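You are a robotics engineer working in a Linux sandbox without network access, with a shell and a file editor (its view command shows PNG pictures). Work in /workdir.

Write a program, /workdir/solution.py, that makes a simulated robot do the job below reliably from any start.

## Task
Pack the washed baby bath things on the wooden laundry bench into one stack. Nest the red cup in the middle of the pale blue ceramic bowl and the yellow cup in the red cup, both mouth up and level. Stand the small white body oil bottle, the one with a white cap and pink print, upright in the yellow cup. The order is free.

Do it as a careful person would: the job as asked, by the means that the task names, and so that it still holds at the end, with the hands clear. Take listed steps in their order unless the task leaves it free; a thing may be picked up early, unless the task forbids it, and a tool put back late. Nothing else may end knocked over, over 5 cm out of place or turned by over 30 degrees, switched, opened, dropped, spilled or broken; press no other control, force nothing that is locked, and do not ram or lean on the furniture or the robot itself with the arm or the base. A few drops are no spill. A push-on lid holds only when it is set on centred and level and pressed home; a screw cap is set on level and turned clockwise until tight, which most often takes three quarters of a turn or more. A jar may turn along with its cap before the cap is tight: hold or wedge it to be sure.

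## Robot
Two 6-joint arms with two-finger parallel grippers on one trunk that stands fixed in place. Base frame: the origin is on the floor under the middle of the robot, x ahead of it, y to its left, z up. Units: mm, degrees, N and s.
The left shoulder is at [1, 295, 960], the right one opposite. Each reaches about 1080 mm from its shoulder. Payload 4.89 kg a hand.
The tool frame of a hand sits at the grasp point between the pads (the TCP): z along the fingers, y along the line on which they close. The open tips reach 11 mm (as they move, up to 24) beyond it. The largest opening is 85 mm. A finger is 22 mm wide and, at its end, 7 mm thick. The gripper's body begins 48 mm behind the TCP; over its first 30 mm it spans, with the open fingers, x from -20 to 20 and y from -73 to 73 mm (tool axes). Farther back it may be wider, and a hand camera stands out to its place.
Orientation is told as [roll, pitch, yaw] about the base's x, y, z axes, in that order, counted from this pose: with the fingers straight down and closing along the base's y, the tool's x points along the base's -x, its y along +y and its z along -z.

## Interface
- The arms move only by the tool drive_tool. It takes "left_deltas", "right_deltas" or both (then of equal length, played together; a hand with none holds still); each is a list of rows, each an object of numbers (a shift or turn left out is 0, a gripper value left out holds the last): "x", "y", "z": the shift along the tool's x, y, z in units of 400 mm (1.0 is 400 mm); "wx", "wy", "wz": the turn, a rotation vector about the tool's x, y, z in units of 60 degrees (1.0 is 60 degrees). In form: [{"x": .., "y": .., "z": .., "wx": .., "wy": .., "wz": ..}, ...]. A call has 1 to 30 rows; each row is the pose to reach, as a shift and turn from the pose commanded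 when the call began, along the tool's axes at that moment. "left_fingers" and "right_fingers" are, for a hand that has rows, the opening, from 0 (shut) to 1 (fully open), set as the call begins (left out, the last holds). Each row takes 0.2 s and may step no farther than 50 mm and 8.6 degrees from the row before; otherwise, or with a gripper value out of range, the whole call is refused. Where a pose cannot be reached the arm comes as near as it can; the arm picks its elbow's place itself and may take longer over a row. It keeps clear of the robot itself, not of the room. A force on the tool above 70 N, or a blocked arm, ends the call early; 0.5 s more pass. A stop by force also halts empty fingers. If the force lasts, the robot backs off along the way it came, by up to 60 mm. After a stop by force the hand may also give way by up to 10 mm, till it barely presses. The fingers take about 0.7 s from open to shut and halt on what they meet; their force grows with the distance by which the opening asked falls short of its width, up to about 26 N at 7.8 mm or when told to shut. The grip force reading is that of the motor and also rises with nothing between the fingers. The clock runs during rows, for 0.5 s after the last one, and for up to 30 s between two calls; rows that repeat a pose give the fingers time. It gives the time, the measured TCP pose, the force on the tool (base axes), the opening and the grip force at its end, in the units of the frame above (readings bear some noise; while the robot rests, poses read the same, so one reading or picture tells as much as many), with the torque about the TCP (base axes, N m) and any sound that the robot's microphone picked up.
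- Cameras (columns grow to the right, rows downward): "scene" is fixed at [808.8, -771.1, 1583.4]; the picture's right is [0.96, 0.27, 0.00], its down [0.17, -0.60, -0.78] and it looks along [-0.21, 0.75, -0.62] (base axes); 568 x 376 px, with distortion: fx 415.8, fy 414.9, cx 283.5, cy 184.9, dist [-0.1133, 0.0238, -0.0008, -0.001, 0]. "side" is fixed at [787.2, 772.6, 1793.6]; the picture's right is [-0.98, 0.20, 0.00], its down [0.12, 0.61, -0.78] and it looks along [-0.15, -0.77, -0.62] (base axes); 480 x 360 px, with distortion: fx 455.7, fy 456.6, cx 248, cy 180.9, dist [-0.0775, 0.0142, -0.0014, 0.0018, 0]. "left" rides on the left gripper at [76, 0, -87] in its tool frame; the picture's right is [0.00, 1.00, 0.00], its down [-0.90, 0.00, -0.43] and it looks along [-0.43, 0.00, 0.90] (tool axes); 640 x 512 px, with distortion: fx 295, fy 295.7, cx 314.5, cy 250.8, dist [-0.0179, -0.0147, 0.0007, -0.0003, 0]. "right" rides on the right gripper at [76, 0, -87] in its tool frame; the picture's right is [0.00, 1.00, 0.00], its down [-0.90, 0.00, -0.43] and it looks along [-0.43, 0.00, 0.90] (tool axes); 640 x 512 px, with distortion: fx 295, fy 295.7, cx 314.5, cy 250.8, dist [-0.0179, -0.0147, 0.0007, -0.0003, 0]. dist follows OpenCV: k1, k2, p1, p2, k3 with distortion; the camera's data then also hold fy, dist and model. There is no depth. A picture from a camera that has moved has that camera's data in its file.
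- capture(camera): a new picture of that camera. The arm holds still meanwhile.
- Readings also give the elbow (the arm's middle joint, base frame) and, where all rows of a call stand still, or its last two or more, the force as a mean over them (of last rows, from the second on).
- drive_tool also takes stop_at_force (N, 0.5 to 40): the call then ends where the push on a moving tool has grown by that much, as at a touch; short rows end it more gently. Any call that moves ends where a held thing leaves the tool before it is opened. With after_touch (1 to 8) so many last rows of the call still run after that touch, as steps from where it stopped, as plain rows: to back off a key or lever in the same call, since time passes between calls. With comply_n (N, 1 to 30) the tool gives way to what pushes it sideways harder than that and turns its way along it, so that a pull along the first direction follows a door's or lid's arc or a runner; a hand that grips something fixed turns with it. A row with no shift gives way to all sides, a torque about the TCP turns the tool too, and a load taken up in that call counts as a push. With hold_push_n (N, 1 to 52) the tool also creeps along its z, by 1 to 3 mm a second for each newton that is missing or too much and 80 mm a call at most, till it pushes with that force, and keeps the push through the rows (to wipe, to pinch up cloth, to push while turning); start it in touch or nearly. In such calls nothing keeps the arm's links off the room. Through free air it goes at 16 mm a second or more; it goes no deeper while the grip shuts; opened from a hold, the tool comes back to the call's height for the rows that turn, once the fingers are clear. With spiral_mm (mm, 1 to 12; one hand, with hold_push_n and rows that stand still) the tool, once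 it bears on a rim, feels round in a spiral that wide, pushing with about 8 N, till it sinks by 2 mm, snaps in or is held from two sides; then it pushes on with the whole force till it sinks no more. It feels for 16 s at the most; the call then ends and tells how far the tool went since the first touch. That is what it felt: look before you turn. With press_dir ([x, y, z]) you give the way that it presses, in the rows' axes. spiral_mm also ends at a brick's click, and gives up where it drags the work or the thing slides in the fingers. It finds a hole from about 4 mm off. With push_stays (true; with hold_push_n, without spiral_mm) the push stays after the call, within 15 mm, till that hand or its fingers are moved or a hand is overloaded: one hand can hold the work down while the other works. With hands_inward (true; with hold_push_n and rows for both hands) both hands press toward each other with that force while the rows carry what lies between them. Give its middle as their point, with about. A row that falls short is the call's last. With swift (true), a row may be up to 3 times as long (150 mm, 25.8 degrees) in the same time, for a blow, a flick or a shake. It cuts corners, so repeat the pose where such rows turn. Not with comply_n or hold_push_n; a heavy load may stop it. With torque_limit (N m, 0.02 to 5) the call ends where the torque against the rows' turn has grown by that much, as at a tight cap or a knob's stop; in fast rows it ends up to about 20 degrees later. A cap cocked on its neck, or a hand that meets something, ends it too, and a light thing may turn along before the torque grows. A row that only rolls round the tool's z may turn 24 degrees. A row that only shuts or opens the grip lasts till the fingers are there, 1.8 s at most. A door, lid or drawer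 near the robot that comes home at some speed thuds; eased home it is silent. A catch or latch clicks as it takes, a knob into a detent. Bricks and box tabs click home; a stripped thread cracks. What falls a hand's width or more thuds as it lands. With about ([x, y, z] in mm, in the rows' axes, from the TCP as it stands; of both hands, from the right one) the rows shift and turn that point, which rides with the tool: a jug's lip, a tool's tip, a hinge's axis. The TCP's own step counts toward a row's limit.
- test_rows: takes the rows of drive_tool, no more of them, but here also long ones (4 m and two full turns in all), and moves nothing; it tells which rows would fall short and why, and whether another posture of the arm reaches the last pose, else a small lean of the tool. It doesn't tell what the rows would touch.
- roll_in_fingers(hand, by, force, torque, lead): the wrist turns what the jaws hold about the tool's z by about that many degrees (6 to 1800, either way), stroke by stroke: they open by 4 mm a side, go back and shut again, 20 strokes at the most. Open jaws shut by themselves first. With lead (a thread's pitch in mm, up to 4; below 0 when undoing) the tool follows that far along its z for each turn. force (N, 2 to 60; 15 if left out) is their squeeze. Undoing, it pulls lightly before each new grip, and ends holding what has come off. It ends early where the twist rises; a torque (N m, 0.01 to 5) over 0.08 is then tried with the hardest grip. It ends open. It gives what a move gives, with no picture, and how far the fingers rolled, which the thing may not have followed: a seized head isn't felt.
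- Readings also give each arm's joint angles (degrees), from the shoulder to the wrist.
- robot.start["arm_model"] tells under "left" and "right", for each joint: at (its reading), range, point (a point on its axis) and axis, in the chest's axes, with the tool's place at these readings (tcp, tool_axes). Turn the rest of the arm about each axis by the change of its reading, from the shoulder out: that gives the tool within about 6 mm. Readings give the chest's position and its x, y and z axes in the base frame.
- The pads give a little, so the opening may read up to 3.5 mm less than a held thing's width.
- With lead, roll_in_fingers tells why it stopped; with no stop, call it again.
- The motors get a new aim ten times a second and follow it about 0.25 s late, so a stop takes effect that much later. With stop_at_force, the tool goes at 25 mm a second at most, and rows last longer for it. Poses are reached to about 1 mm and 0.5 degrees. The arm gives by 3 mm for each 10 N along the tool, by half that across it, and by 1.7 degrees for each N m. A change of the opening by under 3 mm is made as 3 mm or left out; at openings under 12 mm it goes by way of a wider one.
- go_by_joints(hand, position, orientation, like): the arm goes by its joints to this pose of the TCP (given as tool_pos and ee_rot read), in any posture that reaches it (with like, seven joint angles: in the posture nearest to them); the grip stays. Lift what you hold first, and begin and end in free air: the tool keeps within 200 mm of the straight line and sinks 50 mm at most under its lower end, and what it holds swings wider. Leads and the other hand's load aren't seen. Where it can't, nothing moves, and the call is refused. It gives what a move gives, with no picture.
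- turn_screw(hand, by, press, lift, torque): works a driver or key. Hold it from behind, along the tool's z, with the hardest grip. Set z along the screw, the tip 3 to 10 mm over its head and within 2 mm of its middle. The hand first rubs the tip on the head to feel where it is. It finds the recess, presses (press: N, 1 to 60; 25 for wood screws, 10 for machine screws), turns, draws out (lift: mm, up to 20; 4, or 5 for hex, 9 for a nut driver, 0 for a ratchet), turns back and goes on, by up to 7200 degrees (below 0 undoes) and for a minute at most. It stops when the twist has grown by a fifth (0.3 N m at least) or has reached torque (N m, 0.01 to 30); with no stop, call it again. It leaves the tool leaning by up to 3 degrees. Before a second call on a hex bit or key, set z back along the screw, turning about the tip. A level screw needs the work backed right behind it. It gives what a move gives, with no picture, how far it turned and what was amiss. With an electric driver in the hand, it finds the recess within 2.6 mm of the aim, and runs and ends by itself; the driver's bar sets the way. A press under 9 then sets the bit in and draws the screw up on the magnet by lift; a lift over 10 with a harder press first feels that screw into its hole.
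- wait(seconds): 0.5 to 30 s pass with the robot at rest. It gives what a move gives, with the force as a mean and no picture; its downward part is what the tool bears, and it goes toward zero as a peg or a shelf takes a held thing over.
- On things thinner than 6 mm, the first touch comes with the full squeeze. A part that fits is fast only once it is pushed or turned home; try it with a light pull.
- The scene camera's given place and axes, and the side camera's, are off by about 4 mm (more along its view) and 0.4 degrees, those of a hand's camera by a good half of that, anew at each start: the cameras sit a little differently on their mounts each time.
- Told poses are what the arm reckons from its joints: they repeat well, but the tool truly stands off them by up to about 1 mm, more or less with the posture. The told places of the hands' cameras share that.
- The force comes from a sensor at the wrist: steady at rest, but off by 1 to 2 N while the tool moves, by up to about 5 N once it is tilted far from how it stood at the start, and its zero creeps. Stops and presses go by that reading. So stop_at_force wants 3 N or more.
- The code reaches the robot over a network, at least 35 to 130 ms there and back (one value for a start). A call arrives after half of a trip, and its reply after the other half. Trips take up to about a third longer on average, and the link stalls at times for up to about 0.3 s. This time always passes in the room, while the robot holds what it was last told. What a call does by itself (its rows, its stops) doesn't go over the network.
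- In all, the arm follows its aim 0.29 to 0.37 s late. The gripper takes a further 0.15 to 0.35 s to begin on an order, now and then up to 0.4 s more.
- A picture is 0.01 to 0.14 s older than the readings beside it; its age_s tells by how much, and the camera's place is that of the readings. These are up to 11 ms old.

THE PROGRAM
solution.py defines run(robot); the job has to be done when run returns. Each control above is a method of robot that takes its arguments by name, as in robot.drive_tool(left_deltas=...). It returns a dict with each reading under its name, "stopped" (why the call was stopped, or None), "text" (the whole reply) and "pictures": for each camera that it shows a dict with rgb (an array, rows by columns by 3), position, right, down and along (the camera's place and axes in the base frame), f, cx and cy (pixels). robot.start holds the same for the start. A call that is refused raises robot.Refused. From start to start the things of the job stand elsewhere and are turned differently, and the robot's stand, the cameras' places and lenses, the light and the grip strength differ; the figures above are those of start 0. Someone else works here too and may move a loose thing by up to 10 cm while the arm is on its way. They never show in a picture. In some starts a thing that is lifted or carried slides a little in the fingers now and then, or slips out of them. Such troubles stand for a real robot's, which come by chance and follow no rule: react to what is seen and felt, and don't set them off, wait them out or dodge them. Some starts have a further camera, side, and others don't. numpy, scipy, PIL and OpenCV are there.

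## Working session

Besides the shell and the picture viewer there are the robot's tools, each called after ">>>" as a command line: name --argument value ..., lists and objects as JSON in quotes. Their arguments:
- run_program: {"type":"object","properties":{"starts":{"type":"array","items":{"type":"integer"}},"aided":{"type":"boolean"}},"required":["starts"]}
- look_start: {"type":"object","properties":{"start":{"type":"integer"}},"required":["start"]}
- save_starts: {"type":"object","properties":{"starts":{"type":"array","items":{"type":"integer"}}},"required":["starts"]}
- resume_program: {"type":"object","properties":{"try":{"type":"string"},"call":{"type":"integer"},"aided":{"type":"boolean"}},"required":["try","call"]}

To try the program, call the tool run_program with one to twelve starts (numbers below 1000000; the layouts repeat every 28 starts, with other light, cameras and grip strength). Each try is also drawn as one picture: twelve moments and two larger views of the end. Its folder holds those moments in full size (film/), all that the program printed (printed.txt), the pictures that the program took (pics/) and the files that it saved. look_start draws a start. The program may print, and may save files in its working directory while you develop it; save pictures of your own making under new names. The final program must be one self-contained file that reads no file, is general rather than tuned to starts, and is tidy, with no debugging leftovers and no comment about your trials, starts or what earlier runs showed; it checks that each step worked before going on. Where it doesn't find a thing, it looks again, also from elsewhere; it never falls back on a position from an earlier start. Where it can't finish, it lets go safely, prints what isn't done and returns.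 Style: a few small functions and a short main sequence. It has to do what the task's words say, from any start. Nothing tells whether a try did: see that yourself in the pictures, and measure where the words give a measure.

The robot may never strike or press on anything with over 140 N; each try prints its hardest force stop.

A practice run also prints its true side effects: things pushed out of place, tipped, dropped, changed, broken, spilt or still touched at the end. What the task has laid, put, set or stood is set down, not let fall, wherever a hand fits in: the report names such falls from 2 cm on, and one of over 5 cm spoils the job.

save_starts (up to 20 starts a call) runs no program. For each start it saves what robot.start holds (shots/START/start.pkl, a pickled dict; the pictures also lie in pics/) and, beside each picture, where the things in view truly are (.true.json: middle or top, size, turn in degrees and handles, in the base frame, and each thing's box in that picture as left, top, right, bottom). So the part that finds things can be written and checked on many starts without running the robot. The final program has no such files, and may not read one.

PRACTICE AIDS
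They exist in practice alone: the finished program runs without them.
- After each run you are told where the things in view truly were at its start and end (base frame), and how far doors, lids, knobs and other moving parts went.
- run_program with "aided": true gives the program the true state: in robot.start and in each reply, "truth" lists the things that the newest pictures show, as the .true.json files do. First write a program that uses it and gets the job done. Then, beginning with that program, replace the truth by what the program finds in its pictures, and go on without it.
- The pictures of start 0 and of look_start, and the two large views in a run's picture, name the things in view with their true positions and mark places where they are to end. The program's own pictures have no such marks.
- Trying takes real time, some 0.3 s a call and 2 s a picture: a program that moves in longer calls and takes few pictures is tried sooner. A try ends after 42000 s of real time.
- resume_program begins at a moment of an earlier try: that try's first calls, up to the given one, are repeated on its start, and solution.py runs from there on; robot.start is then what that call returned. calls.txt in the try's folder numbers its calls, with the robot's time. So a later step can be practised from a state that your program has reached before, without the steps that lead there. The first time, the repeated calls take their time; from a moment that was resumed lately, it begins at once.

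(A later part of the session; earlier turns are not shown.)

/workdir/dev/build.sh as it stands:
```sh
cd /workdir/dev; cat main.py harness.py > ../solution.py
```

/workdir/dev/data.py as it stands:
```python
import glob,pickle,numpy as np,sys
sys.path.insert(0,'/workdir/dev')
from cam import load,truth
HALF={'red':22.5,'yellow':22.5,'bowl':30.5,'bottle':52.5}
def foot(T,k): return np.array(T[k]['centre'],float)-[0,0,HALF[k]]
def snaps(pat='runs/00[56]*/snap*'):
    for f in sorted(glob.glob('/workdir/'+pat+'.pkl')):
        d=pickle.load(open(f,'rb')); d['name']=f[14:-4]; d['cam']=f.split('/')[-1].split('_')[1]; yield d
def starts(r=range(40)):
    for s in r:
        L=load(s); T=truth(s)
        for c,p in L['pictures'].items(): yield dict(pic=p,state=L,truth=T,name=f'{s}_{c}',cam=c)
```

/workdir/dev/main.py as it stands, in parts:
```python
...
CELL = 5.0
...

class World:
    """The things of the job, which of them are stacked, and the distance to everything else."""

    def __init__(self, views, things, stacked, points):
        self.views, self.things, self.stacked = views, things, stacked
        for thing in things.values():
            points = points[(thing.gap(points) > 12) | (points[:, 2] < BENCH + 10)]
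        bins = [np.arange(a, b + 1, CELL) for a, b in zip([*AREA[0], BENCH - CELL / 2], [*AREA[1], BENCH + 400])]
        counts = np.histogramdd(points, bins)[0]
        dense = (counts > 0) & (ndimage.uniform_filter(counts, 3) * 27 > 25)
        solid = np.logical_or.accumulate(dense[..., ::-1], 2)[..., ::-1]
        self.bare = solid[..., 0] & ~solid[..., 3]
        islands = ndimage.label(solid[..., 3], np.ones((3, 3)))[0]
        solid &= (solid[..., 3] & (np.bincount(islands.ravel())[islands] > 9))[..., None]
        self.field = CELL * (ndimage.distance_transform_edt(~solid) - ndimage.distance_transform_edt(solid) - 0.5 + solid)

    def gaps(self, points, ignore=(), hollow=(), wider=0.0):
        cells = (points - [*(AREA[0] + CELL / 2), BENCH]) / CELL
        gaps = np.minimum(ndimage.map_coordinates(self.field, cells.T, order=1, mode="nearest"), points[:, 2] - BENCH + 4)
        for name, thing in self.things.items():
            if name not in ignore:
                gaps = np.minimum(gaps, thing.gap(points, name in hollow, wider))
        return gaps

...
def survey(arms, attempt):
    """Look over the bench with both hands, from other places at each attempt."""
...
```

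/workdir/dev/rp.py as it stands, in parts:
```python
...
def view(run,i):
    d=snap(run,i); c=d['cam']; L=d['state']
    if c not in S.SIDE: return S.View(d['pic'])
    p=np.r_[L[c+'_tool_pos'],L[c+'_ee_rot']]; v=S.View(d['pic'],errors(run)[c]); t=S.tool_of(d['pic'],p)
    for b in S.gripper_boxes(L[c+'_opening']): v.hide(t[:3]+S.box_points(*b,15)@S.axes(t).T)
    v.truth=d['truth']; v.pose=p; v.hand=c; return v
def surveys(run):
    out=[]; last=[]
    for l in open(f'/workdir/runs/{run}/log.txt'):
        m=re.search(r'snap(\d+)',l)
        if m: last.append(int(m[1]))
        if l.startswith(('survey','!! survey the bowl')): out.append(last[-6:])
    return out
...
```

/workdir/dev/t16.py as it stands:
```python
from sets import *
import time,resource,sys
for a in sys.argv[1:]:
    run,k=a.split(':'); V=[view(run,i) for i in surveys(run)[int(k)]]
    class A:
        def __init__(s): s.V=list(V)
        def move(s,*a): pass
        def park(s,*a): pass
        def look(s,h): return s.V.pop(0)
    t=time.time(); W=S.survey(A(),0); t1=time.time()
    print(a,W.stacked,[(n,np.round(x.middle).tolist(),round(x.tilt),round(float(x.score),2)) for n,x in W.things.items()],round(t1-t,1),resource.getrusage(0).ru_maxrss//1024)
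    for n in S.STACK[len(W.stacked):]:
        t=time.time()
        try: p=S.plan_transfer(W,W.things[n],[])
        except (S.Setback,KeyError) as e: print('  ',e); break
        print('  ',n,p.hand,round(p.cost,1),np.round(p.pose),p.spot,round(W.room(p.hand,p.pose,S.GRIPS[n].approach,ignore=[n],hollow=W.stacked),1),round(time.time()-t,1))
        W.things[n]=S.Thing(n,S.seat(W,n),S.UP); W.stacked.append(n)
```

```bash
cd /workdir/dev; cat rp.py sets.py | head -80; cat > t17.py <<'E'
from sets import *
import time,resource,sys,tracemalloc
print('base',resource.getrusage(0).ru_maxrss//1024)
run,k=sys.argv[1].split(':'); V=[view(run,i) for i in surveys(run)[int(k)]]
print('views',resource.getrusage(0).ru_maxrss//1024)
tracemalloc.start()
def wrap(n):
    f=getattr(S,n)
    def g(*a,**k):
        tracemalloc.reset_peak(); t=time.time(); o=f(*a,**k); print(n,[x//2**20 for x in tracemalloc.get_traced_memory()],resource.getrusage(0).ru_maxrss//1024,round(time.time()-t,1)); return o
    setattr(S,n,g)
for n in 'find find_bowl surface confirmed World'.split(): wrap(n)
class A:
    def __init__(s): s.V=list(V)
    def move(s,*a): pass
    def park(s,*a): pass
    def look(s,h): return s.V.pop(0)
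W=S.survey(A(),0)
E
ls ../runs | tail -15; python t17.py 116:0
```

```text
import glob,pickle,numpy as np,cv2,re,ast,importlib,sys
import main as S
def snap(run,i):
    f=glob.glob(f'/workdir/runs/{run}/snap{i:02d}_*.pkl')[0]; d=pickle.load(open(f,'rb')); d['pic']['rgb']=cv2.imdecode(d['pic']['rgb'],1); d['cam']=f.split('_')[-1][:-4]; return d
def errors(run): return dict(zip(('left','right'),[np.array(ast.literal_eval(x)) for x in re.findall(r'mount_error (.*)',open(f'/workdir/runs/{run}/log.txt').read())]))
def view(run,i):
    d=snap(run,i); c=d['cam']; L=d['state']
    if c not in S.SIDE: return S.View(d['pic'])
    p=np.r_[L[c+'_tool_pos'],L[c+'_ee_rot']]; v=S.View(d['pic'],errors(run)[c]); t=S.tool_of(d['pic'],p)
    for b in S.gripper_boxes(L[c+'_opening']): v.hide(t[:3]+S.box_points(*b,15)@S.axes(t).T)
    v.truth=d['truth']; v.pose=p; v.hand=c; return v
def surveys(run):
    out=[]; last=[]
    for l in open(f'/workdir/runs/{run}/log.txt'):
        m=re.search(r'snap(\d+)',l)
        if m: last.append(int(m[1]))
        if l.startswith(('survey','!! survey the bowl')): out.append(last[-6:])
    return out
def mapimg(W,z=3):
    H=(W.field<0).sum(2)*5; im=cv2.applyColorMap(np.clip(H*1.1,0,255).astype(np.uint8),cv2.COLORMAP_TURBO); im[H==0]=0; im[W.bare]=90; im=cv2.resize(im,None,fx=z,fy=z,interpolation=0)
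    px=lambda p: tuple((((p[:2]-S.AREA[0])/5*z)[::-1]).astype(int).tolist())
    for x in W.things.values(): cv2.circle(im,px(x.middle),int(x.radius*z/5),(255,255,255),1)
    return im,px
def mont(ims,nc,name='m1.png'):
    H=max(i.shape[0] for i in ims);W=max(i.shape[1] for i in ims); ims=[np.pad(i,((0,H-i.shape[0]),(0,W-i.shape[1]),(0,0))) for i in ims]
    while len(ims)%nc: ims.append(ims[0]*0)
    cv2.imwrite('/workdir/dev/'+name,np.vstack([np.hstack(ims[i:i+nc]) for i in range(0,len(ims),nc)]))
def bgr(v): return v.rgb.astype(np.uint8)[...,::-1].copy()
if __name__=='__main__':
    mont([snap(sys.argv[1],int(i))['pic']['rgb'][...,::-1] for i in sys.argv[2].split(',')],3)
from rp import *
import data,os
CAL=pickle.load(open('/workdir/dev/cal.pkl','rb')); N={'red':'red cup','yellow':'yellow cup','bowl':'bowl','bottle':'bottle'}
def mk(d):
    c=d['cam']; L=d['state']; p=np.r_[L[c+'_tool_pos'],L[c+'_ee_rot']]
    v=S.View(d['pic'],CAL.get((d['name'].split('/')[0],c),np.zeros(3))); t=S.tool_of(d['pic'],p)
    for b in S.gripper_boxes(L[c+'_opening']): v.hide(t[:3]+S.box_points(*b,15)@S.axes(t).T)
    v.truth={N[k]:x for k,x in d['truth'].items() if k in N}; return v
def allsurveys(pat='00[89]*',old=True):
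    if old:
      for s in (29,31,33,34,37,38,43,45):
        V=[mk(d) for d in data.snaps(f'runs/006_start{s}/snap0[0-5]*')]; yield f'006_{s}',V
    for run in sorted(glob.glob('/workdir/runs/'+pat)):
        run=run.split('/')[-1]
        for k,ids in enumerate(surveys(run)): yield f'{run}:{k}',[view(run,i) for i in ids]
def true(V,n):
    T=V[-1].truth[n]; return S.Thing(n,np.array(T['centre'],float)-[0,0,{'bowl':30.5,'bottle':52.5}.get(n,22.5)],S.UP)
009_start105
009_start106
009_start107
010_start108
010_start109
010_start110
010_start111
010_start112
010_start113
010_start114
010_start115
010_start116
010_start117
010_start118
010_start119
base 78Traceback (most recent call last):
  File "/workdir/dev/t17.py", line 4, in <module>
    run,k=sys.argv[1].split(':'); V=[view(run,i) for i in surveys(run)[int(k)]]
                                                          ~~~~~~~^^^^^
  File "/workdir/dev/rp.py", line 14, in surveys
    for l in open(f'/workdir/runs/{run}/log.txt'):
             ~~~~^^^^^^^^^^^^^^^^^^^^^^^^^^^^^^^^
FileNotFoundError: [Errno 2] No such file or directory: '/workdir/runs/116/log.txt'
```

```bash
cd /workdir/dev; python t17.py 010_start116:0
```

```text
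base 78
views 155
find_bowl [0, 4] 157 2.3
find [0, 4] 157 4.1
find [0, 4] 157 3.9
find [0, 4] 157 16.1
surface [3, 69] 229 1.6
surface [7, 73] 235 1.5
confirmed [8, 14] 235 0.0
confirmed [9, 15] 235 0.0
World [30, 185] 406 0.5
```

```bash
cd /workdir/dev; python - <<'E'
s=open('main.py').read()
old=s[s.index("        counts = np.histogramdd(points, bins)[0]"):s.index("    def gaps(self")]
new='''        counts = np.float32(np.histogramdd(points, bins)[0])
        dense = (counts > 0) & (ndimage.uniform_filter(counts, 3) * 27 > 25)
        solid = np.logical_or.accumulate(dense[..., ::-1], 2)[..., ::-1]
        self.bare = solid[..., 0] & ~solid[..., 3]
        islands = ndimage.label(solid[..., 3], np.ones((3, 3)))[0]
        solid &= (solid[..., 3] & (np.bincount(islands.ravel())[islands] > 9))[..., None]
        self.field = CELL * np.where(solid, 0.5 - distances(~solid), distances(solid) - 0.5)

'''
s=s.replace(old,new)
s=s.replace('''class World:
''','''def distances(cells):
    """Each cell's distance, in cells, from the nearest marked one."""
    flat = np.dstack([cv2.distanceTransform(np.uint8(~layer), cv2.DIST_L2, 0) for layer in np.moveaxis(cells, 2, 0)])
    levels = np.arange(cells.shape[2], dtype=np.float32)
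    return np.dstack([np.hypot(np.minimum(flat, 200), levels - level).min(2) for level in levels])


class World:
''')
open('main_t.py','w').write(s)
E
cat > t18.py <<'E'
import numpy as np,time,main_t as M
from scipy import ndimage
H=np.zeros((136,248)); H[20:40,30:60]=30; H[70:75,100:180]=50
solid=np.arange(80)<H[...,None]
t=time.time(); a=np.where(solid,0.5-M.distances(~solid),M.distances(solid)-.5); print(time.time()-t,a.dtype)
t=time.time(); b=ndimage.distance_transform_edt(~solid)-ndimage.distance_transform_edt(solid)-.5+solid; print(time.time()-t,np.abs(a-b).max())
E
python t18.py
```

```text
3.15932559967041 float32
0.44890260696411133 7.596023550604514e-06
```

```bash
cd /workdir/dev; python - <<'E'
s=open('main_t.py').read()
old=s[s.index("    flat = np.dstack([cv2.distanceTransform"):s.index("class World:")]
new='''    flat = np.array([cv2.distanceTransform(np.uint8(~layer), cv2.DIST_L2, 0) for layer in np.moveaxis(cells, 2, 0)])
    squares, levels = np.minimum(flat, 200) ** 2, np.arange(len(flat), dtype=np.float32)[:, None, None]
    return np.sqrt(np.dstack([(squares + (levels - level) ** 2).min(0) for level in levels]))


'''
s=s.replace(old,new)
open('main_t.py','w').write(s)
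E
python t18.py; cp main_t.py main.py; python t17.py 010_start116:0; python t16.py 010_start114:1 010_start118:0
```

```text
0.18532466888427734 float32
0.4221155643463135 9.060573205488254e-06
base 78
views 156
find_bowl [0, 4] 157 2.3
find [0, 4] 157 4.1
find [0, 4] 157 4.1
find [0, 4] 158 16.0
surface [3, 69] 239 1.5
surface [7, 73] 239 1.5
confirmed [8, 14] 239 0.0
confirmed [9, 15] 239 0.0
World [20, 78] 247 0.3
010_start114:1 ['bowl'] [('bowl', [693.0, 58.0, 930.0], 0, 0.92), ('red cup', [851.0, -17.0, 922.0], 0, 0.88), ('yellow cup', [660.0, -164.0, 922.0], 0, 0.62), ('bottle', [899.0, -54.0, 955.0], 0, 0.51)] 13.0 245
   red cup right 2.3 [850. -17. 948.   0. -20.   0.] None 19.5 1.1
   yellow cup right 0.3 [ 659. -164.  951.   -0.  -10.   10.] None 40.3 0.8
   bottle right 10.6 [896. -55. 975.   0. -25.  20.] None 37.9 0.6
010_start118:0 ['bowl'] [('bowl', [819.0, -65.0, 930.0], 0, 0.95), ('red cup', [812.0, 60.0, 922.0], 0, 0.87), ('yellow cup', [644.0, -56.0, 922.0], 0, 0.77), ('bottle', [1008.0, -18.0, 955.0], 0, 0.73)] 9.9 316
   red cup right 2.8 [812.  59. 948.   0. -20.  60.] None 18.5 1.3
   yellow cup right 1.0 [642. -57. 951.  -0. -20.  20.] None 38.8 0.9
   bottle right 27.2 [1004.  -21.  974.    0.  -45.   40.] None 10.7 0.3
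```

```bash
cd /workdir; sh dev/build.sh
```

```text
(no output)
```

>>> run_program --starts '[107,114,116,118,119,120,121,122,123,124]' --aided true

```text
start 107: the program ran to its end; ended at 191 s after 91 calls; force stops 0; side effects: none; picture: runs/012_start107/film.png
truly, at the start (base frame, mm): stacking cup middle [886.0, -78.0, 923.0], turned 104.0 degrees; rinse bowl middle [690.0, -141.0, 930.0], turned -139.0 degrees; stacking cup middle [709.0, -361.0, 923.0], turned 17.0 degrees; travel bottle middle [886.0, -298.0, 952.0], turned 66.0 degrees; yellow cup top [709.0, -361.0, 904.0], turned 17.0 degrees; rechargeable battery middle [810.0, -360.0, 911.0], turned -90.0 degrees
truly, at the end (base frame, mm): stacking cup middle [692.0, -142.0, 927.0], turned 97.0 degrees; rinse bowl middle [690.0, -141.0, 930.0], turned -139.0 degrees; stacking cup middle [692.0, -142.0, 931.0], turned 44.0 degrees; travel bottle middle [692.0, -140.0, 964.0], turned 82.0 degrees; yellow cup top [692.0, -142.0, 912.0], turned 44.0 degrees
truly, parts that move: polishing brush turns from 0 (shut) to 360 (open) degrees: -0 at the start, -0 to -0 on the way, -0 at the end; shoe polisher switch slides from 0 (shut) to 12 (open) mm: 0 at the start, 0 to 0 on the way, 0 at the end; tester slot spring slides from 0 (shut) to 4 (open) mm: -0 at the start, -0 to -0 on the way, -0 at the end; battery tester button slides from 0 (shut) to 3 (open) mm: -0 at the start, -0 to -0 on the way, -0 at the end; detector test button slides from 0 (shut) to 3 (open) mm: -0 at the start, -0 to -0 on the way, -0 at the end; detector battery lid turns from 0 (shut) to 105 (open) degrees: -0 at the start, -0 to -0 on the way, -0 at the end; battery charger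 switch slides from 0 (shut) to 12 (open) mm: 0 at the start, 0 to 0 on the way, 0 at the end; charger left slot spring slides from 0 (shut) to 4 (open) mm: -0 at the start, -0 to -0 on the way, -0 at the end
Looking again: the red cup is not where it was.
The stack is complete.

start 114: the program ran to its end; ended at 217 s after 94 calls; force stops 0; side effects: none; picture: runs/012_start114/film.png
truly, at the start (base frame, mm): stacking cup middle [836.0, 78.0, 923.0], turned -16.0 degrees; rinse bowl middle [694.0, 58.0, 930.0], turned 146.0 degrees; stacking cup middle [661.0, -163.0, 923.0], turned 113.0 degrees; travel bottle middle [900.0, -55.0, 952.0], turned 106.0 degrees; yellow cup top [661.0, -163.0, 904.0], turned 113.0 degrees
truly, at the end (base frame, mm): stacking cup middle [692.0, 57.0, 927.0], turned -5.0 degrees; rinse bowl middle [694.0, 58.0, 930.0], turned 146.0 degrees; stacking cup middle [692.0, 57.0, 931.0], turned 138.0 degrees; travel bottle middle [692.0, 58.0, 964.0], turned 118.0 degrees; yellow cup top [692.0, 57.0, 912.0], turned 138.0 degrees; leather shoe middle [744.0, 322.0, 949.0], turned 2.0 degrees
truly, parts that move: polishing brush turns from 0 (shut) to 360 (open) degrees: -0 at the start, -0 to -0 on the way, -0 at the end; battery tester button slides from 0 (shut) to 3 (open) mm: -0 at the start, -0 to -0 on the way, -0 at the end; tester slot spring slides from 0 (shut) to 4 (open) mm: -0 at the start, -0 to -0 on the way, -0 at the end; battery charger switch slides from 0 (shut) to 12 (open) mm: 0 at the start, 0 to 0 on the way, 0 at the end; charger left slot spring slides from 0 (shut) to 4 (open) mm: -0 at the start, -0 to -0 on the way, -0 at the end; shoe polisher switch slides from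 0 (shut) to 12 (open) mm: 0 at the start, 0 to 0 on the way, 0 at the end; detector test button slides from 0 (shut) to 3 (open) mm: -0 at the start, -0 to -0 on the way, -0 at the end; detector battery lid turns from 0 (shut) to 105 (open) degrees: -0 at the start, -0 to -0 on the way, -0 at the end
Looking again: the red cup is not where it was.
The stack is complete.

start 116: the program ran to its end; ended at 220 s after 97 calls; force stops 0; side effects: none; picture: runs/012_start116/film.png
truly, at the start (base frame, mm): stacking cup middle [872.0, 49.0, 923.0], turned -2.0 degrees; rinse bowl middle [654.0, 48.0, 930.0], turned 162.0 degrees; stacking cup middle [608.0, -218.0, 923.0], turned 108.0 degrees; travel bottle middle [795.0, 54.0, 952.0], turned 46.0 degrees; yellow cup top [608.0, -218.0, 904.0], turned 108.0 degrees; alkaline battery middle [760.0, -255.0, 911.0], turned -90.0 degrees; rechargeable battery middle [760.0, -310.0, 911.0], turned -90.0 degrees; battery tray middle [760.0, -310.0, 906.0], turned -90.0 degrees; rechargeable battery middle [760.0, -365.0, 911.0], turned -90.0 degrees; leather shoe middle [694.0, 322.0, 949.0], turned 2.0 degrees; travel bottle cap middle [795.0, 54.0, 999.0], turned 46.0 degrees; battery tester button middle [786.0, -132.0, 921.0], slid to -0.0 (shut 0.0, open 3.0)
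truly, at the end (base frame, mm): stacking cup middle [656.0, 49.0, 927.0], turned -57.0 degrees; rinse bowl middle [655.0, 49.0, 930.0], turned 162.0 degrees; stacking cup middle [656.0, 49.0, 931.0], turned 131.0 degrees; travel bottle middle [655.0, 51.0, 964.0], turned 51.0 degrees; yellow cup top [656.0, 49.0, 912.0], turned 131.0 degrees; leather shoe middle [694.0, 322.0, 949.0], turned 2.0 degrees
truly, parts that move: battery tester button slides from 0 (shut) to 3 (open) mm: -0 at the start, -0 to -0 on the way, -0 at the end; polishing brush turns from 0 (shut) to 360 (open) degrees: -0 at the start, -0 to -0 on the way, -0 at the end; shoe polisher switch slides from 0 (shut) to 12 (open) mm: 0 at the start, 0 to 0 on the way, 0 at the end; tester slot spring slides from 0 (shut) to 4 (open) mm: -0 at the start, -0 to -0 on the way, -0 at the end; battery charger switch slides from 0 (shut) to 12 (open) mm: 0 at the start, 0 to 0 on the way, 0 at the end; charger right slot spring slides from 0 (shut) to 4 (open) mm: -0 at the start, -0 to -0 on the way, -0 at the end; detector test button slides from 0 (shut) to 3 (open) mm: -0 at the start, -0 to -0 on the way, -0 at the end; detector battery lid turns from 0 (shut) to 105 (open) degrees: -0 at the start, -0 to -0 on the way, -0 at the end
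Looking again: the yellow cup is not where it was.
The stack is complete.

start 118: the program ran to its end; ended at 151 s after 74 calls; force stops 0; side effects: none; picture: runs/012_start118/film.png
truly, at the start (base frame, mm): stacking cup middle [813.0, 60.0, 923.0], turned 0.0 degrees; rinse bowl middle [820.0, -65.0, 930.0], turned 175.0 degrees; stacking cup middle [644.0, -56.0, 923.0], turned -44.0 degrees; travel bottle middle [1011.0, -18.0, 952.0], turned 1.0 degrees; yellow cup top [644.0, -56.0, 904.0], turned -44.0 degrees; alkaline battery middle [760.0, -305.0, 911.0], turned -90.0 degrees; tester slot spring middle [776.0, -230.0, 926.0], slid to -0.0 (shut 0.0, open 4.0); rechargeable battery middle [760.0, -360.0, 911.0], turned -90.0 degrees; battery tray middle [760.0, -360.0, 906.0], turned -90.0 degrees; battery tester button middle [786.0, -182.0, 921.0], slid to -0.0 (shut 0.0, open 3.0); rechargeable battery middle [760.0, -415.0, 911.0], turned -90.0 degrees; battery tester middle [802.0, -200.0, 915.0], turned -90.0 degrees; leather shoe middle [694.0, 272.0, 949.0], turned 2.0 degrees
truly, at the end (base frame, mm): stacking cup middle [819.0, -66.0, 927.0], turned -45.0 degrees; rinse bowl middle [820.0, -66.0, 930.0], turned 175.0 degrees; stacking cup middle [819.0, -66.0, 931.0], turned -52.0 degrees; travel bottle middle [819.0, -66.0, 964.0], turned -23.0 degrees; yellow cup top [819.0, -66.0, 912.0], turned -52.0 degrees; leather shoe middle [694.0, 272.0, 949.0], turned 2.0 degrees; rechargeable battery middle [760.0, -415.0, 911.0], turned -90.0 degrees
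truly, parts that move: tester slot spring slides from 0 (shut) to 4 (open) mm: -0 at the start, -0 to -0 on the way, -0 at the end; battery tester button slides from 0 (shut) to 3 (open) mm: -0 at the start, -0 to -0 on the way, -0 at the end; polishing brush turns from 0 (shut) to 360 (open) degrees: -0 at the start, -0 to -0 on the way, -0 at the end; shoe polisher switch slides from 0 (shut) to 12 (open) mm: 0 at the start, 0 to 0 on the way, 0 at the end; battery charger switch slides from 0 (shut) to 12 (open) mm: 0 at the start, 0 to 0 on the way, 0 at the end; detector test button slides from 0 (shut) to 3 (open) mm: -0 at the start, -0 to -0 on the way, -0 at the end; detector battery lid turns from 0 (shut) to 105 (open) degrees: -0 at the start, -0 to -0 on the way, -0 at the end; charger left slot spring slides from 0 (shut) to 4 (open) mm: -0 at the start, -0 to -0 on the way, -0 at the end
The stack is complete.

start 119: the program ran to its end; ended at 226 s after 99 calls; force stops 0; side effects: none; picture: runs/012_start119/film.png
truly, at the start (base frame, mm): stacking cup middle [821.0, -12.0, 923.0], turned 0.0 degrees; rinse bowl middle [680.0, 27.0, 930.0], turned -73.0 degrees; stacking cup middle [629.0, -376.0, 923.0], turned -96.0 degrees; travel bottle middle [925.0, 23.0, 952.0], turned -111.0 degrees; yellow cup top [629.0, -376.0, 904.0], turned -96.0 degrees; alkaline battery middle [760.0, -305.0, 911.0], turned -90.0 degrees; rechargeable battery middle [760.0, -360.0, 911.0], turned -90.0 degrees; battery tray middle [760.0, -360.0, 906.0], turned -90.0 degrees; battery tester button middle [786.0, -182.0, 921.0], slid to -0.0 (shut 0.0, open 3.0); rechargeable battery middle [760.0, -415.0, 911.0], turned -90.0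 degrees; battery tester middle [802.0, -200.0, 915.0], turned -90.0 degrees
truly, at the end (base frame, mm): stacking cup middle [680.0, 26.0, 927.0], turned 10.0 degrees; rinse bowl middle [680.0, 27.0, 930.0], turned -73.0 degrees; stacking cup middle [680.0, 26.0, 931.0], turned -55.0 degrees; travel bottle middle [680.0, 26.0, 964.0], turned -109.0 degrees; yellow cup top [680.0, 26.0, 912.0], turned -55.0 degrees; leather shoe middle [694.0, 272.0, 949.0], turned 2.0 degrees; rechargeable battery middle [760.0, -415.0, 911.0], turned -90.0 degrees
truly, parts that move: battery tester button slides from 0 (shut) to 3 (open) mm: -0 at the start, -0 to -0 on the way, -0 at the end; polishing brush turns from 0 (shut) to 360 (open) degrees: -0 at the start, -0 to -0 on the way, -0 at the end; shoe polisher switch slides from 0 (shut) to 12 (open) mm: 0 at the start, 0 to 0 on the way, 0 at the end; battery charger switch slides from 0 (shut) to 12 (open) mm: 0 at the start, 0 to 0 on the way, 0 at the end; charger left slot spring slides from 0 (shut) to 4 (open) mm: -0 at the start, -0 to -0 on the way, -0 at the end; tester slot spring slides from 0 (shut) to 4 (open) mm: -0 at the start, -0 to -0 on the way, -0 at the end; detector test button slides from 0 (shut) to 3 (open) mm: -0 at the start, -0 to -0 on the way, -0 at the end; detector battery lid turns from 0 (shut) to 105 (open) degrees: -0 at the start, -0 to -0 on the way, -0 at the end
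Looking again: the bottle slipped out of the fingers.
The stack is complete.

start 120: the program ran to its end; ended at 164 s after 75 calls; force stops 0; side effects: none; picture: runs/012_start120/film.png
truly, at the start (base frame, mm): stacking cup middle [863.0, 160.0, 923.0], turned 0.0 degrees; rinse bowl middle [797.0, 44.0, 930.0], turned -89.0 degrees; stacking cup middle [674.0, -69.0, 923.0], turned -124.0 degrees; travel bottle middle [898.0, -16.0, 952.0], turned 101.0 degrees; yellow cup top [674.0, -69.0, 904.0], turned -124.0 degrees; leather shoe middle [744.0, 372.0, 949.0], turned 2.0 degrees
truly, at the end (base frame, mm): stacking cup middle [795.0, 46.0, 927.0], turned -75.0 degrees; rinse bowl middle [797.0, 45.0, 930.0], turned -88.0 degrees; stacking cup middle [795.0, 46.0, 931.0], turned -110.0 degrees; travel bottle middle [795.0, 45.0, 964.0], turned 111.0 degrees; yellow cup top [795.0, 46.0, 912.0], turned -110.0 degrees; leather shoe middle [744.0, 372.0, 949.0], turned 2.0 degrees
truly, parts that move: battery tester button slides from 0 (shut) to 3 (open) mm: -0 at the start, -0 to -0 on the way, -0 at the end; battery charger switch slides from 0 (shut) to 12 (open) mm: 0 at the start, 0 to 0 on the way, 0 at the end; polishing brush turns from 0 (shut) to 360 (open) degrees: -0 at the start, -0 to -0 on the way, -0 at the end; tester slot spring slides from 0 (shut) to 4 (open) mm: -0 at the start, -0 to -0 on the way, -0 at the end; detector test button slides from 0 (shut) to 3 (open) mm: -0 at the start, -0 to -0 on the way, -0 at the end; detector battery lid turns from 0 (shut) to 105 (open) degrees: -0 at the start, -0 to -0 on the way, -0 at the end; shoe polisher switch slides from 0 (shut) to 12 (open)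 mm: 0 at the start, 0 to 0 on the way, 0 at the end; charger left slot spring slides from 0 (shut) to 4 (open) mm: -0 at the start, -0 to -0 on the way, -0 at the end
The stack is complete.

start 121: the program ran to its end; ended at 173 s after 78 calls; force stops 0; side effects: none; picture: runs/012_start121/film.png
truly, at the start (base frame, mm): stacking cup middle [893.0, 60.0, 923.0], turned -9.0 degrees; rinse bowl middle [749.0, -58.0, 930.0], turned -109.0 degrees; stacking cup middle [733.0, -195.0, 923.0], turned -140.0 degrees; travel bottle middle [1002.0, 12.0, 952.0], turned 158.0 degrees; yellow cup top [733.0, -195.0, 904.0], turned -140.0 degrees; alkaline battery middle [860.0, -305.0, 911.0], turned -90.0 degrees; rechargeable battery middle [860.0, -360.0, 911.0], turned -90.0 degrees; tester slot spring middle [876.0, -230.0, 926.0], slid to -0.0 (shut 0.0, open 4.0); battery tray middle [860.0, -360.0, 906.0], turned -90.0 degrees; rechargeable battery middle [860.0, -415.0, 911.0], turned -90.0 degrees; battery tester button middle [886.0, -182.0, 921.0], slid to -0.0 (shut 0.0, open 3.0); battery tester middle [902.0, -200.0, 915.0], turned -90.0 degrees
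truly, at the end (base frame, mm): stacking cup middle [748.0, -59.0, 927.0], turned -88.0 degrees; rinse bowl middle [749.0, -58.0, 930.0], turned -109.0 degrees; stacking cup middle [748.0, -58.0, 931.0], turned -145.0 degrees; travel bottle middle [749.0, -59.0, 964.0], turned 147.0 degrees; yellow cup top [748.0, -58.0, 912.0], turned -145.0 degrees
truly, parts that move: tester slot spring slides from 0 (shut) to 4 (open) mm: -0 at the start, -0 to -0 on the way, -0 at the end; battery tester button slides from 0 (shut) to 3 (open) mm: -0 at the start, -0 to -0 on the way, -0 at the end; polishing brush turns from 0 (shut) to 360 (open) degrees: -0 at the start, -0 to -0 on the way, -0 at the end; shoe polisher switch slides from 0 (shut) to 12 (open) mm: 0 at the start, 0 to 0 on the way, 0 at the end; detector test button slides from 0 (shut) to 3 (open) mm: -0 at the start, -0 to -0 on the way, -0 at the end; battery charger switch slides from 0 (shut) to 12 (open) mm: 0 at the start, 0 to 0 on the way, 0 at the end; charger left slot spring slides from 0 (shut) to 4 (open) mm: -0 at the start, -0 to -0 on the way, -0 at the end; charger right slot spring slides from 0 (shut) to 4 (open) mm: -0 at the start, -0 to -0 on the way, -0 at the end
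The stack is complete.

start 122: the program ran to its end; ended at 155 s after 73 calls; force stops 0; side effects: none; picture: runs/012_start122/film.png
truly, at the start (base frame, mm): stacking cup middle [913.0, 160.0, 923.0], turned 0.0 degrees; rinse bowl middle [777.0, 107.0, 930.0], turned 161.0 degrees; stacking cup middle [746.0, -49.0, 923.0], turned 157.0 degrees; travel bottle middle [916.0, 82.0, 952.0], turned -151.0 degrees; yellow cup top [746.0, -49.0, 904.0], turned 157.0 degrees; leather shoe middle [794.0, 372.0, 949.0], turned 2.0 degrees; leather shoe middle [901.0, 362.0, 949.0], turned 2.0 degrees; alkaline battery middle [860.0, -205.0, 911.0], turned -90.0 degrees; rechargeable battery middle [860.0, -260.0, 911.0], turned -90.0 degrees
truly, at the end (base frame, mm): stacking cup middle [777.0, 107.0, 927.0], turned -45.0 degrees; rinse bowl middle [777.0, 109.0, 930.0], turned 162.0 degrees; stacking cup middle [777.0, 107.0, 931.0], turned 171.0 degrees; travel bottle middle [774.0, 108.0, 964.0], turned -150.0 degrees; yellow cup top [777.0, 107.0, 912.0], turned 171.0 degrees
truly, parts that move: battery tester button slides from 0 (shut) to 3 (open) mm: -0 at the start, -0 to -0 on the way, -0 at the end; tester slot spring slides from 0 (shut) to 4 (open) mm: -0 at the start, -0 to -0 on the way, -0 at the end; polishing brush turns from 0 (shut) to 360 (open) degrees: -0 at the start, -0 to -0 on the way, -0 at the end; battery charger switch slides from 0 (shut) to 12 (open) mm: 0 at the start, 0 to 0 on the way, 0 at the end; detector test button slides from 0 (shut) to 3 (open) mm: -0 at the start, -0 to -0 on the way, -0 at the end; detector battery lid turns from 0 (shut) to 105 (open) degrees: -0 at the start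, -0 to -0 on the way, -0 at the end; charger left slot spring slides from 0 (shut) to 4 (open) mm: -0 at the start, -0 to -0 on the way, -0 at the end; charger right slot spring slides from 0 (shut) to 4 (open) mm: -0 at the start, -0 to -0 on the way, -0 at the end
The stack is complete.

start 123: the program ran to its end; ended at 150 s after 73 calls; force stops 0; side effects: none; picture: runs/012_start123/film.png
truly, at the start (base frame, mm): stacking cup middle [813.0, 160.0, 923.0], turned 0.0 degrees; rinse bowl middle [654.0, 122.0, 930.0], turned 149.0 degrees; stacking cup middle [657.0, -11.0, 923.0], turned -177.0 degrees; travel bottle middle [637.0, -97.0, 952.0], turned -130.0 degrees; yellow cup top [657.0, -11.0, 904.0], turned -177.0 degrees; leather shoe middle [694.0, 372.0, 949.0], turned 2.0 degrees; travel bottle cap middle [637.0, -97.0, 999.0], turned -130.0 degrees; leather shoe middle [801.0, 362.0, 949.0], turned 2.0 degrees; shoe polisher switch middle [904.0, 446.0, 1000.0], slid to 0.0 (shut 0.0, open 12.0)
truly, at the end (base frame, mm): stacking cup middle [652.0, 121.0, 927.0], turned 45.0 degrees; rinse bowl middle [654.0, 121.0, 930.0], turned 149.0 degrees; stacking cup middle [652.0, 121.0, 931.0], turned -129.0 degrees; travel bottle middle [652.0, 120.0, 964.0], turned -115.0 degrees; yellow cup top [652.0, 121.0, 912.0], turned -129.0 degrees; leather shoe middle [694.0, 372.0, 949.0], turned 2.0 degrees
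truly, parts that move: shoe polisher switch slides from 0 (shut) to 12 (open) mm: 0 at the start, 0 to 0 on the way, 0 at the end; polishing brush turns from 0 (shut) to 360 (open) degrees: -0 at the start, -0 to -0 on the way, -0 at the end; battery tester button slides from 0 (shut) to 3 (open) mm: -0 at the start, -0 to -0 on the way, -0 at the end; tester slot spring slides from 0 (shut) to 4 (open) mm: -0 at the start, -0 to -0 on the way, -0 at the end; battery charger switch slides from 0 (shut) to 12 (open) mm: 0 at the start, 0 to 0 on the way, 0 at the end; charger left slot spring slides from 0 (shut) to 4 (open) mm: -0 at the start, -0 to -0 on the way, -0 at the end; charger right slot spring slides from 0 (shut) to 4 (open) mm: -0 at the start, -0 to -0 on the way, -0 at the end; detector battery lid turns from 0 (shut) to 105 (open) degrees: -0 at the start, -0 to -0 on the way, -0 at the end
The stack is complete.

start 124: the program ran to its end; ended at 225 s after 96 calls; force stops 0; side effects: none; picture: runs/012_start124/film.png
truly, at the start (base frame, mm): stacking cup middle [863.0, 110.0, 923.0], turned 0.0 degrees; rinse bowl middle [695.0, 61.0, 930.0], turned 40.0 degrees; stacking cup middle [712.0, -216.0, 923.0], turned -44.0 degrees; travel bottle middle [668.0, -67.0, 952.0], turned 163.0 degrees; yellow cup top [712.0, -216.0, 904.0], turned -44.0 degrees; travel bottle cap middle [668.0, -67.0, 999.0], turned 163.0 degrees; leather shoe middle [744.0, 322.0, 949.0], turned 2.0 degrees; alkaline battery middle [810.0, -255.0, 911.0], turned -90.0 degrees; tester slot spring middle [826.0, -180.0, 926.0], slid to -0.0 (shut 0.0, open 4.0); rechargeable battery middle [810.0, -310.0, 911.0], turned -90.0 degrees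; battery tray middle [810.0, -310.0, 906.0], turned -90.0 degrees; battery tester button middle [836.0, -132.0, 921.0], slid to -0.0 (shut 0.0, open 3.0); rechargeable battery middle [810.0, -365.0, 911.0], turned -90.0 degrees; battery tester middle [852.0, -150.0, 915.0], turned -90.0 degrees; leather shoe middle [851.0, 312.0, 949.0], turned 2.0 degrees
truly, at the end (base frame, mm): stacking cup middle [695.0, 59.0, 927.0], turned 6.0 degrees; rinse bowl middle [695.0, 60.0, 930.0], turned 40.0 degrees; stacking cup middle [695.0, 60.0, 931.0], turned -24.0 degrees; travel bottle middle [696.0, 60.0, 964.0], turned 178.0 degrees; yellow cup top [695.0, 60.0, 912.0], turned -24.0 degrees; leather shoe middle [744.0, 322.0, 949.0], turned 2.0 degrees
truly, parts that move: tester slot spring slides from 0 (shut) to 4 (open) mm: -0 at the start, -0 to -0 on the way, -0 at the end; battery tester button slides from 0 (shut) to 3 (open) mm: -0 at the start, -0 to -0 on the way, -0 at the end; polishing brush turns from 0 (shut) to 360 (open) degrees: -0 at the start, -0 to -0 on the way, -0 at the end; battery charger switch slides from 0 (shut) to 12 (open) mm: 0 at the start, 0 to 0 on the way, 0 at the end; shoe polisher switch slides from 0 (shut) to 12 (open) mm: 0 at the start, 0 to 0 on the way, 0 at the end; detector test button slides from 0 (shut) to 3 (open) mm: -0 at the start, -0 to -0 on the way, -0 at the end; detector battery lid turns from 0 (shut) to 105 (open) degrees: -0 at the start, -0 to -0 on the way, -0 at the end; charger left slot spring slides from 0 (shut) to 4 (open) mm: -0 at the start, -0 to -0 on the way, -0 at the end
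Looking again: the red cup is not where it was.
The stack is complete.
```

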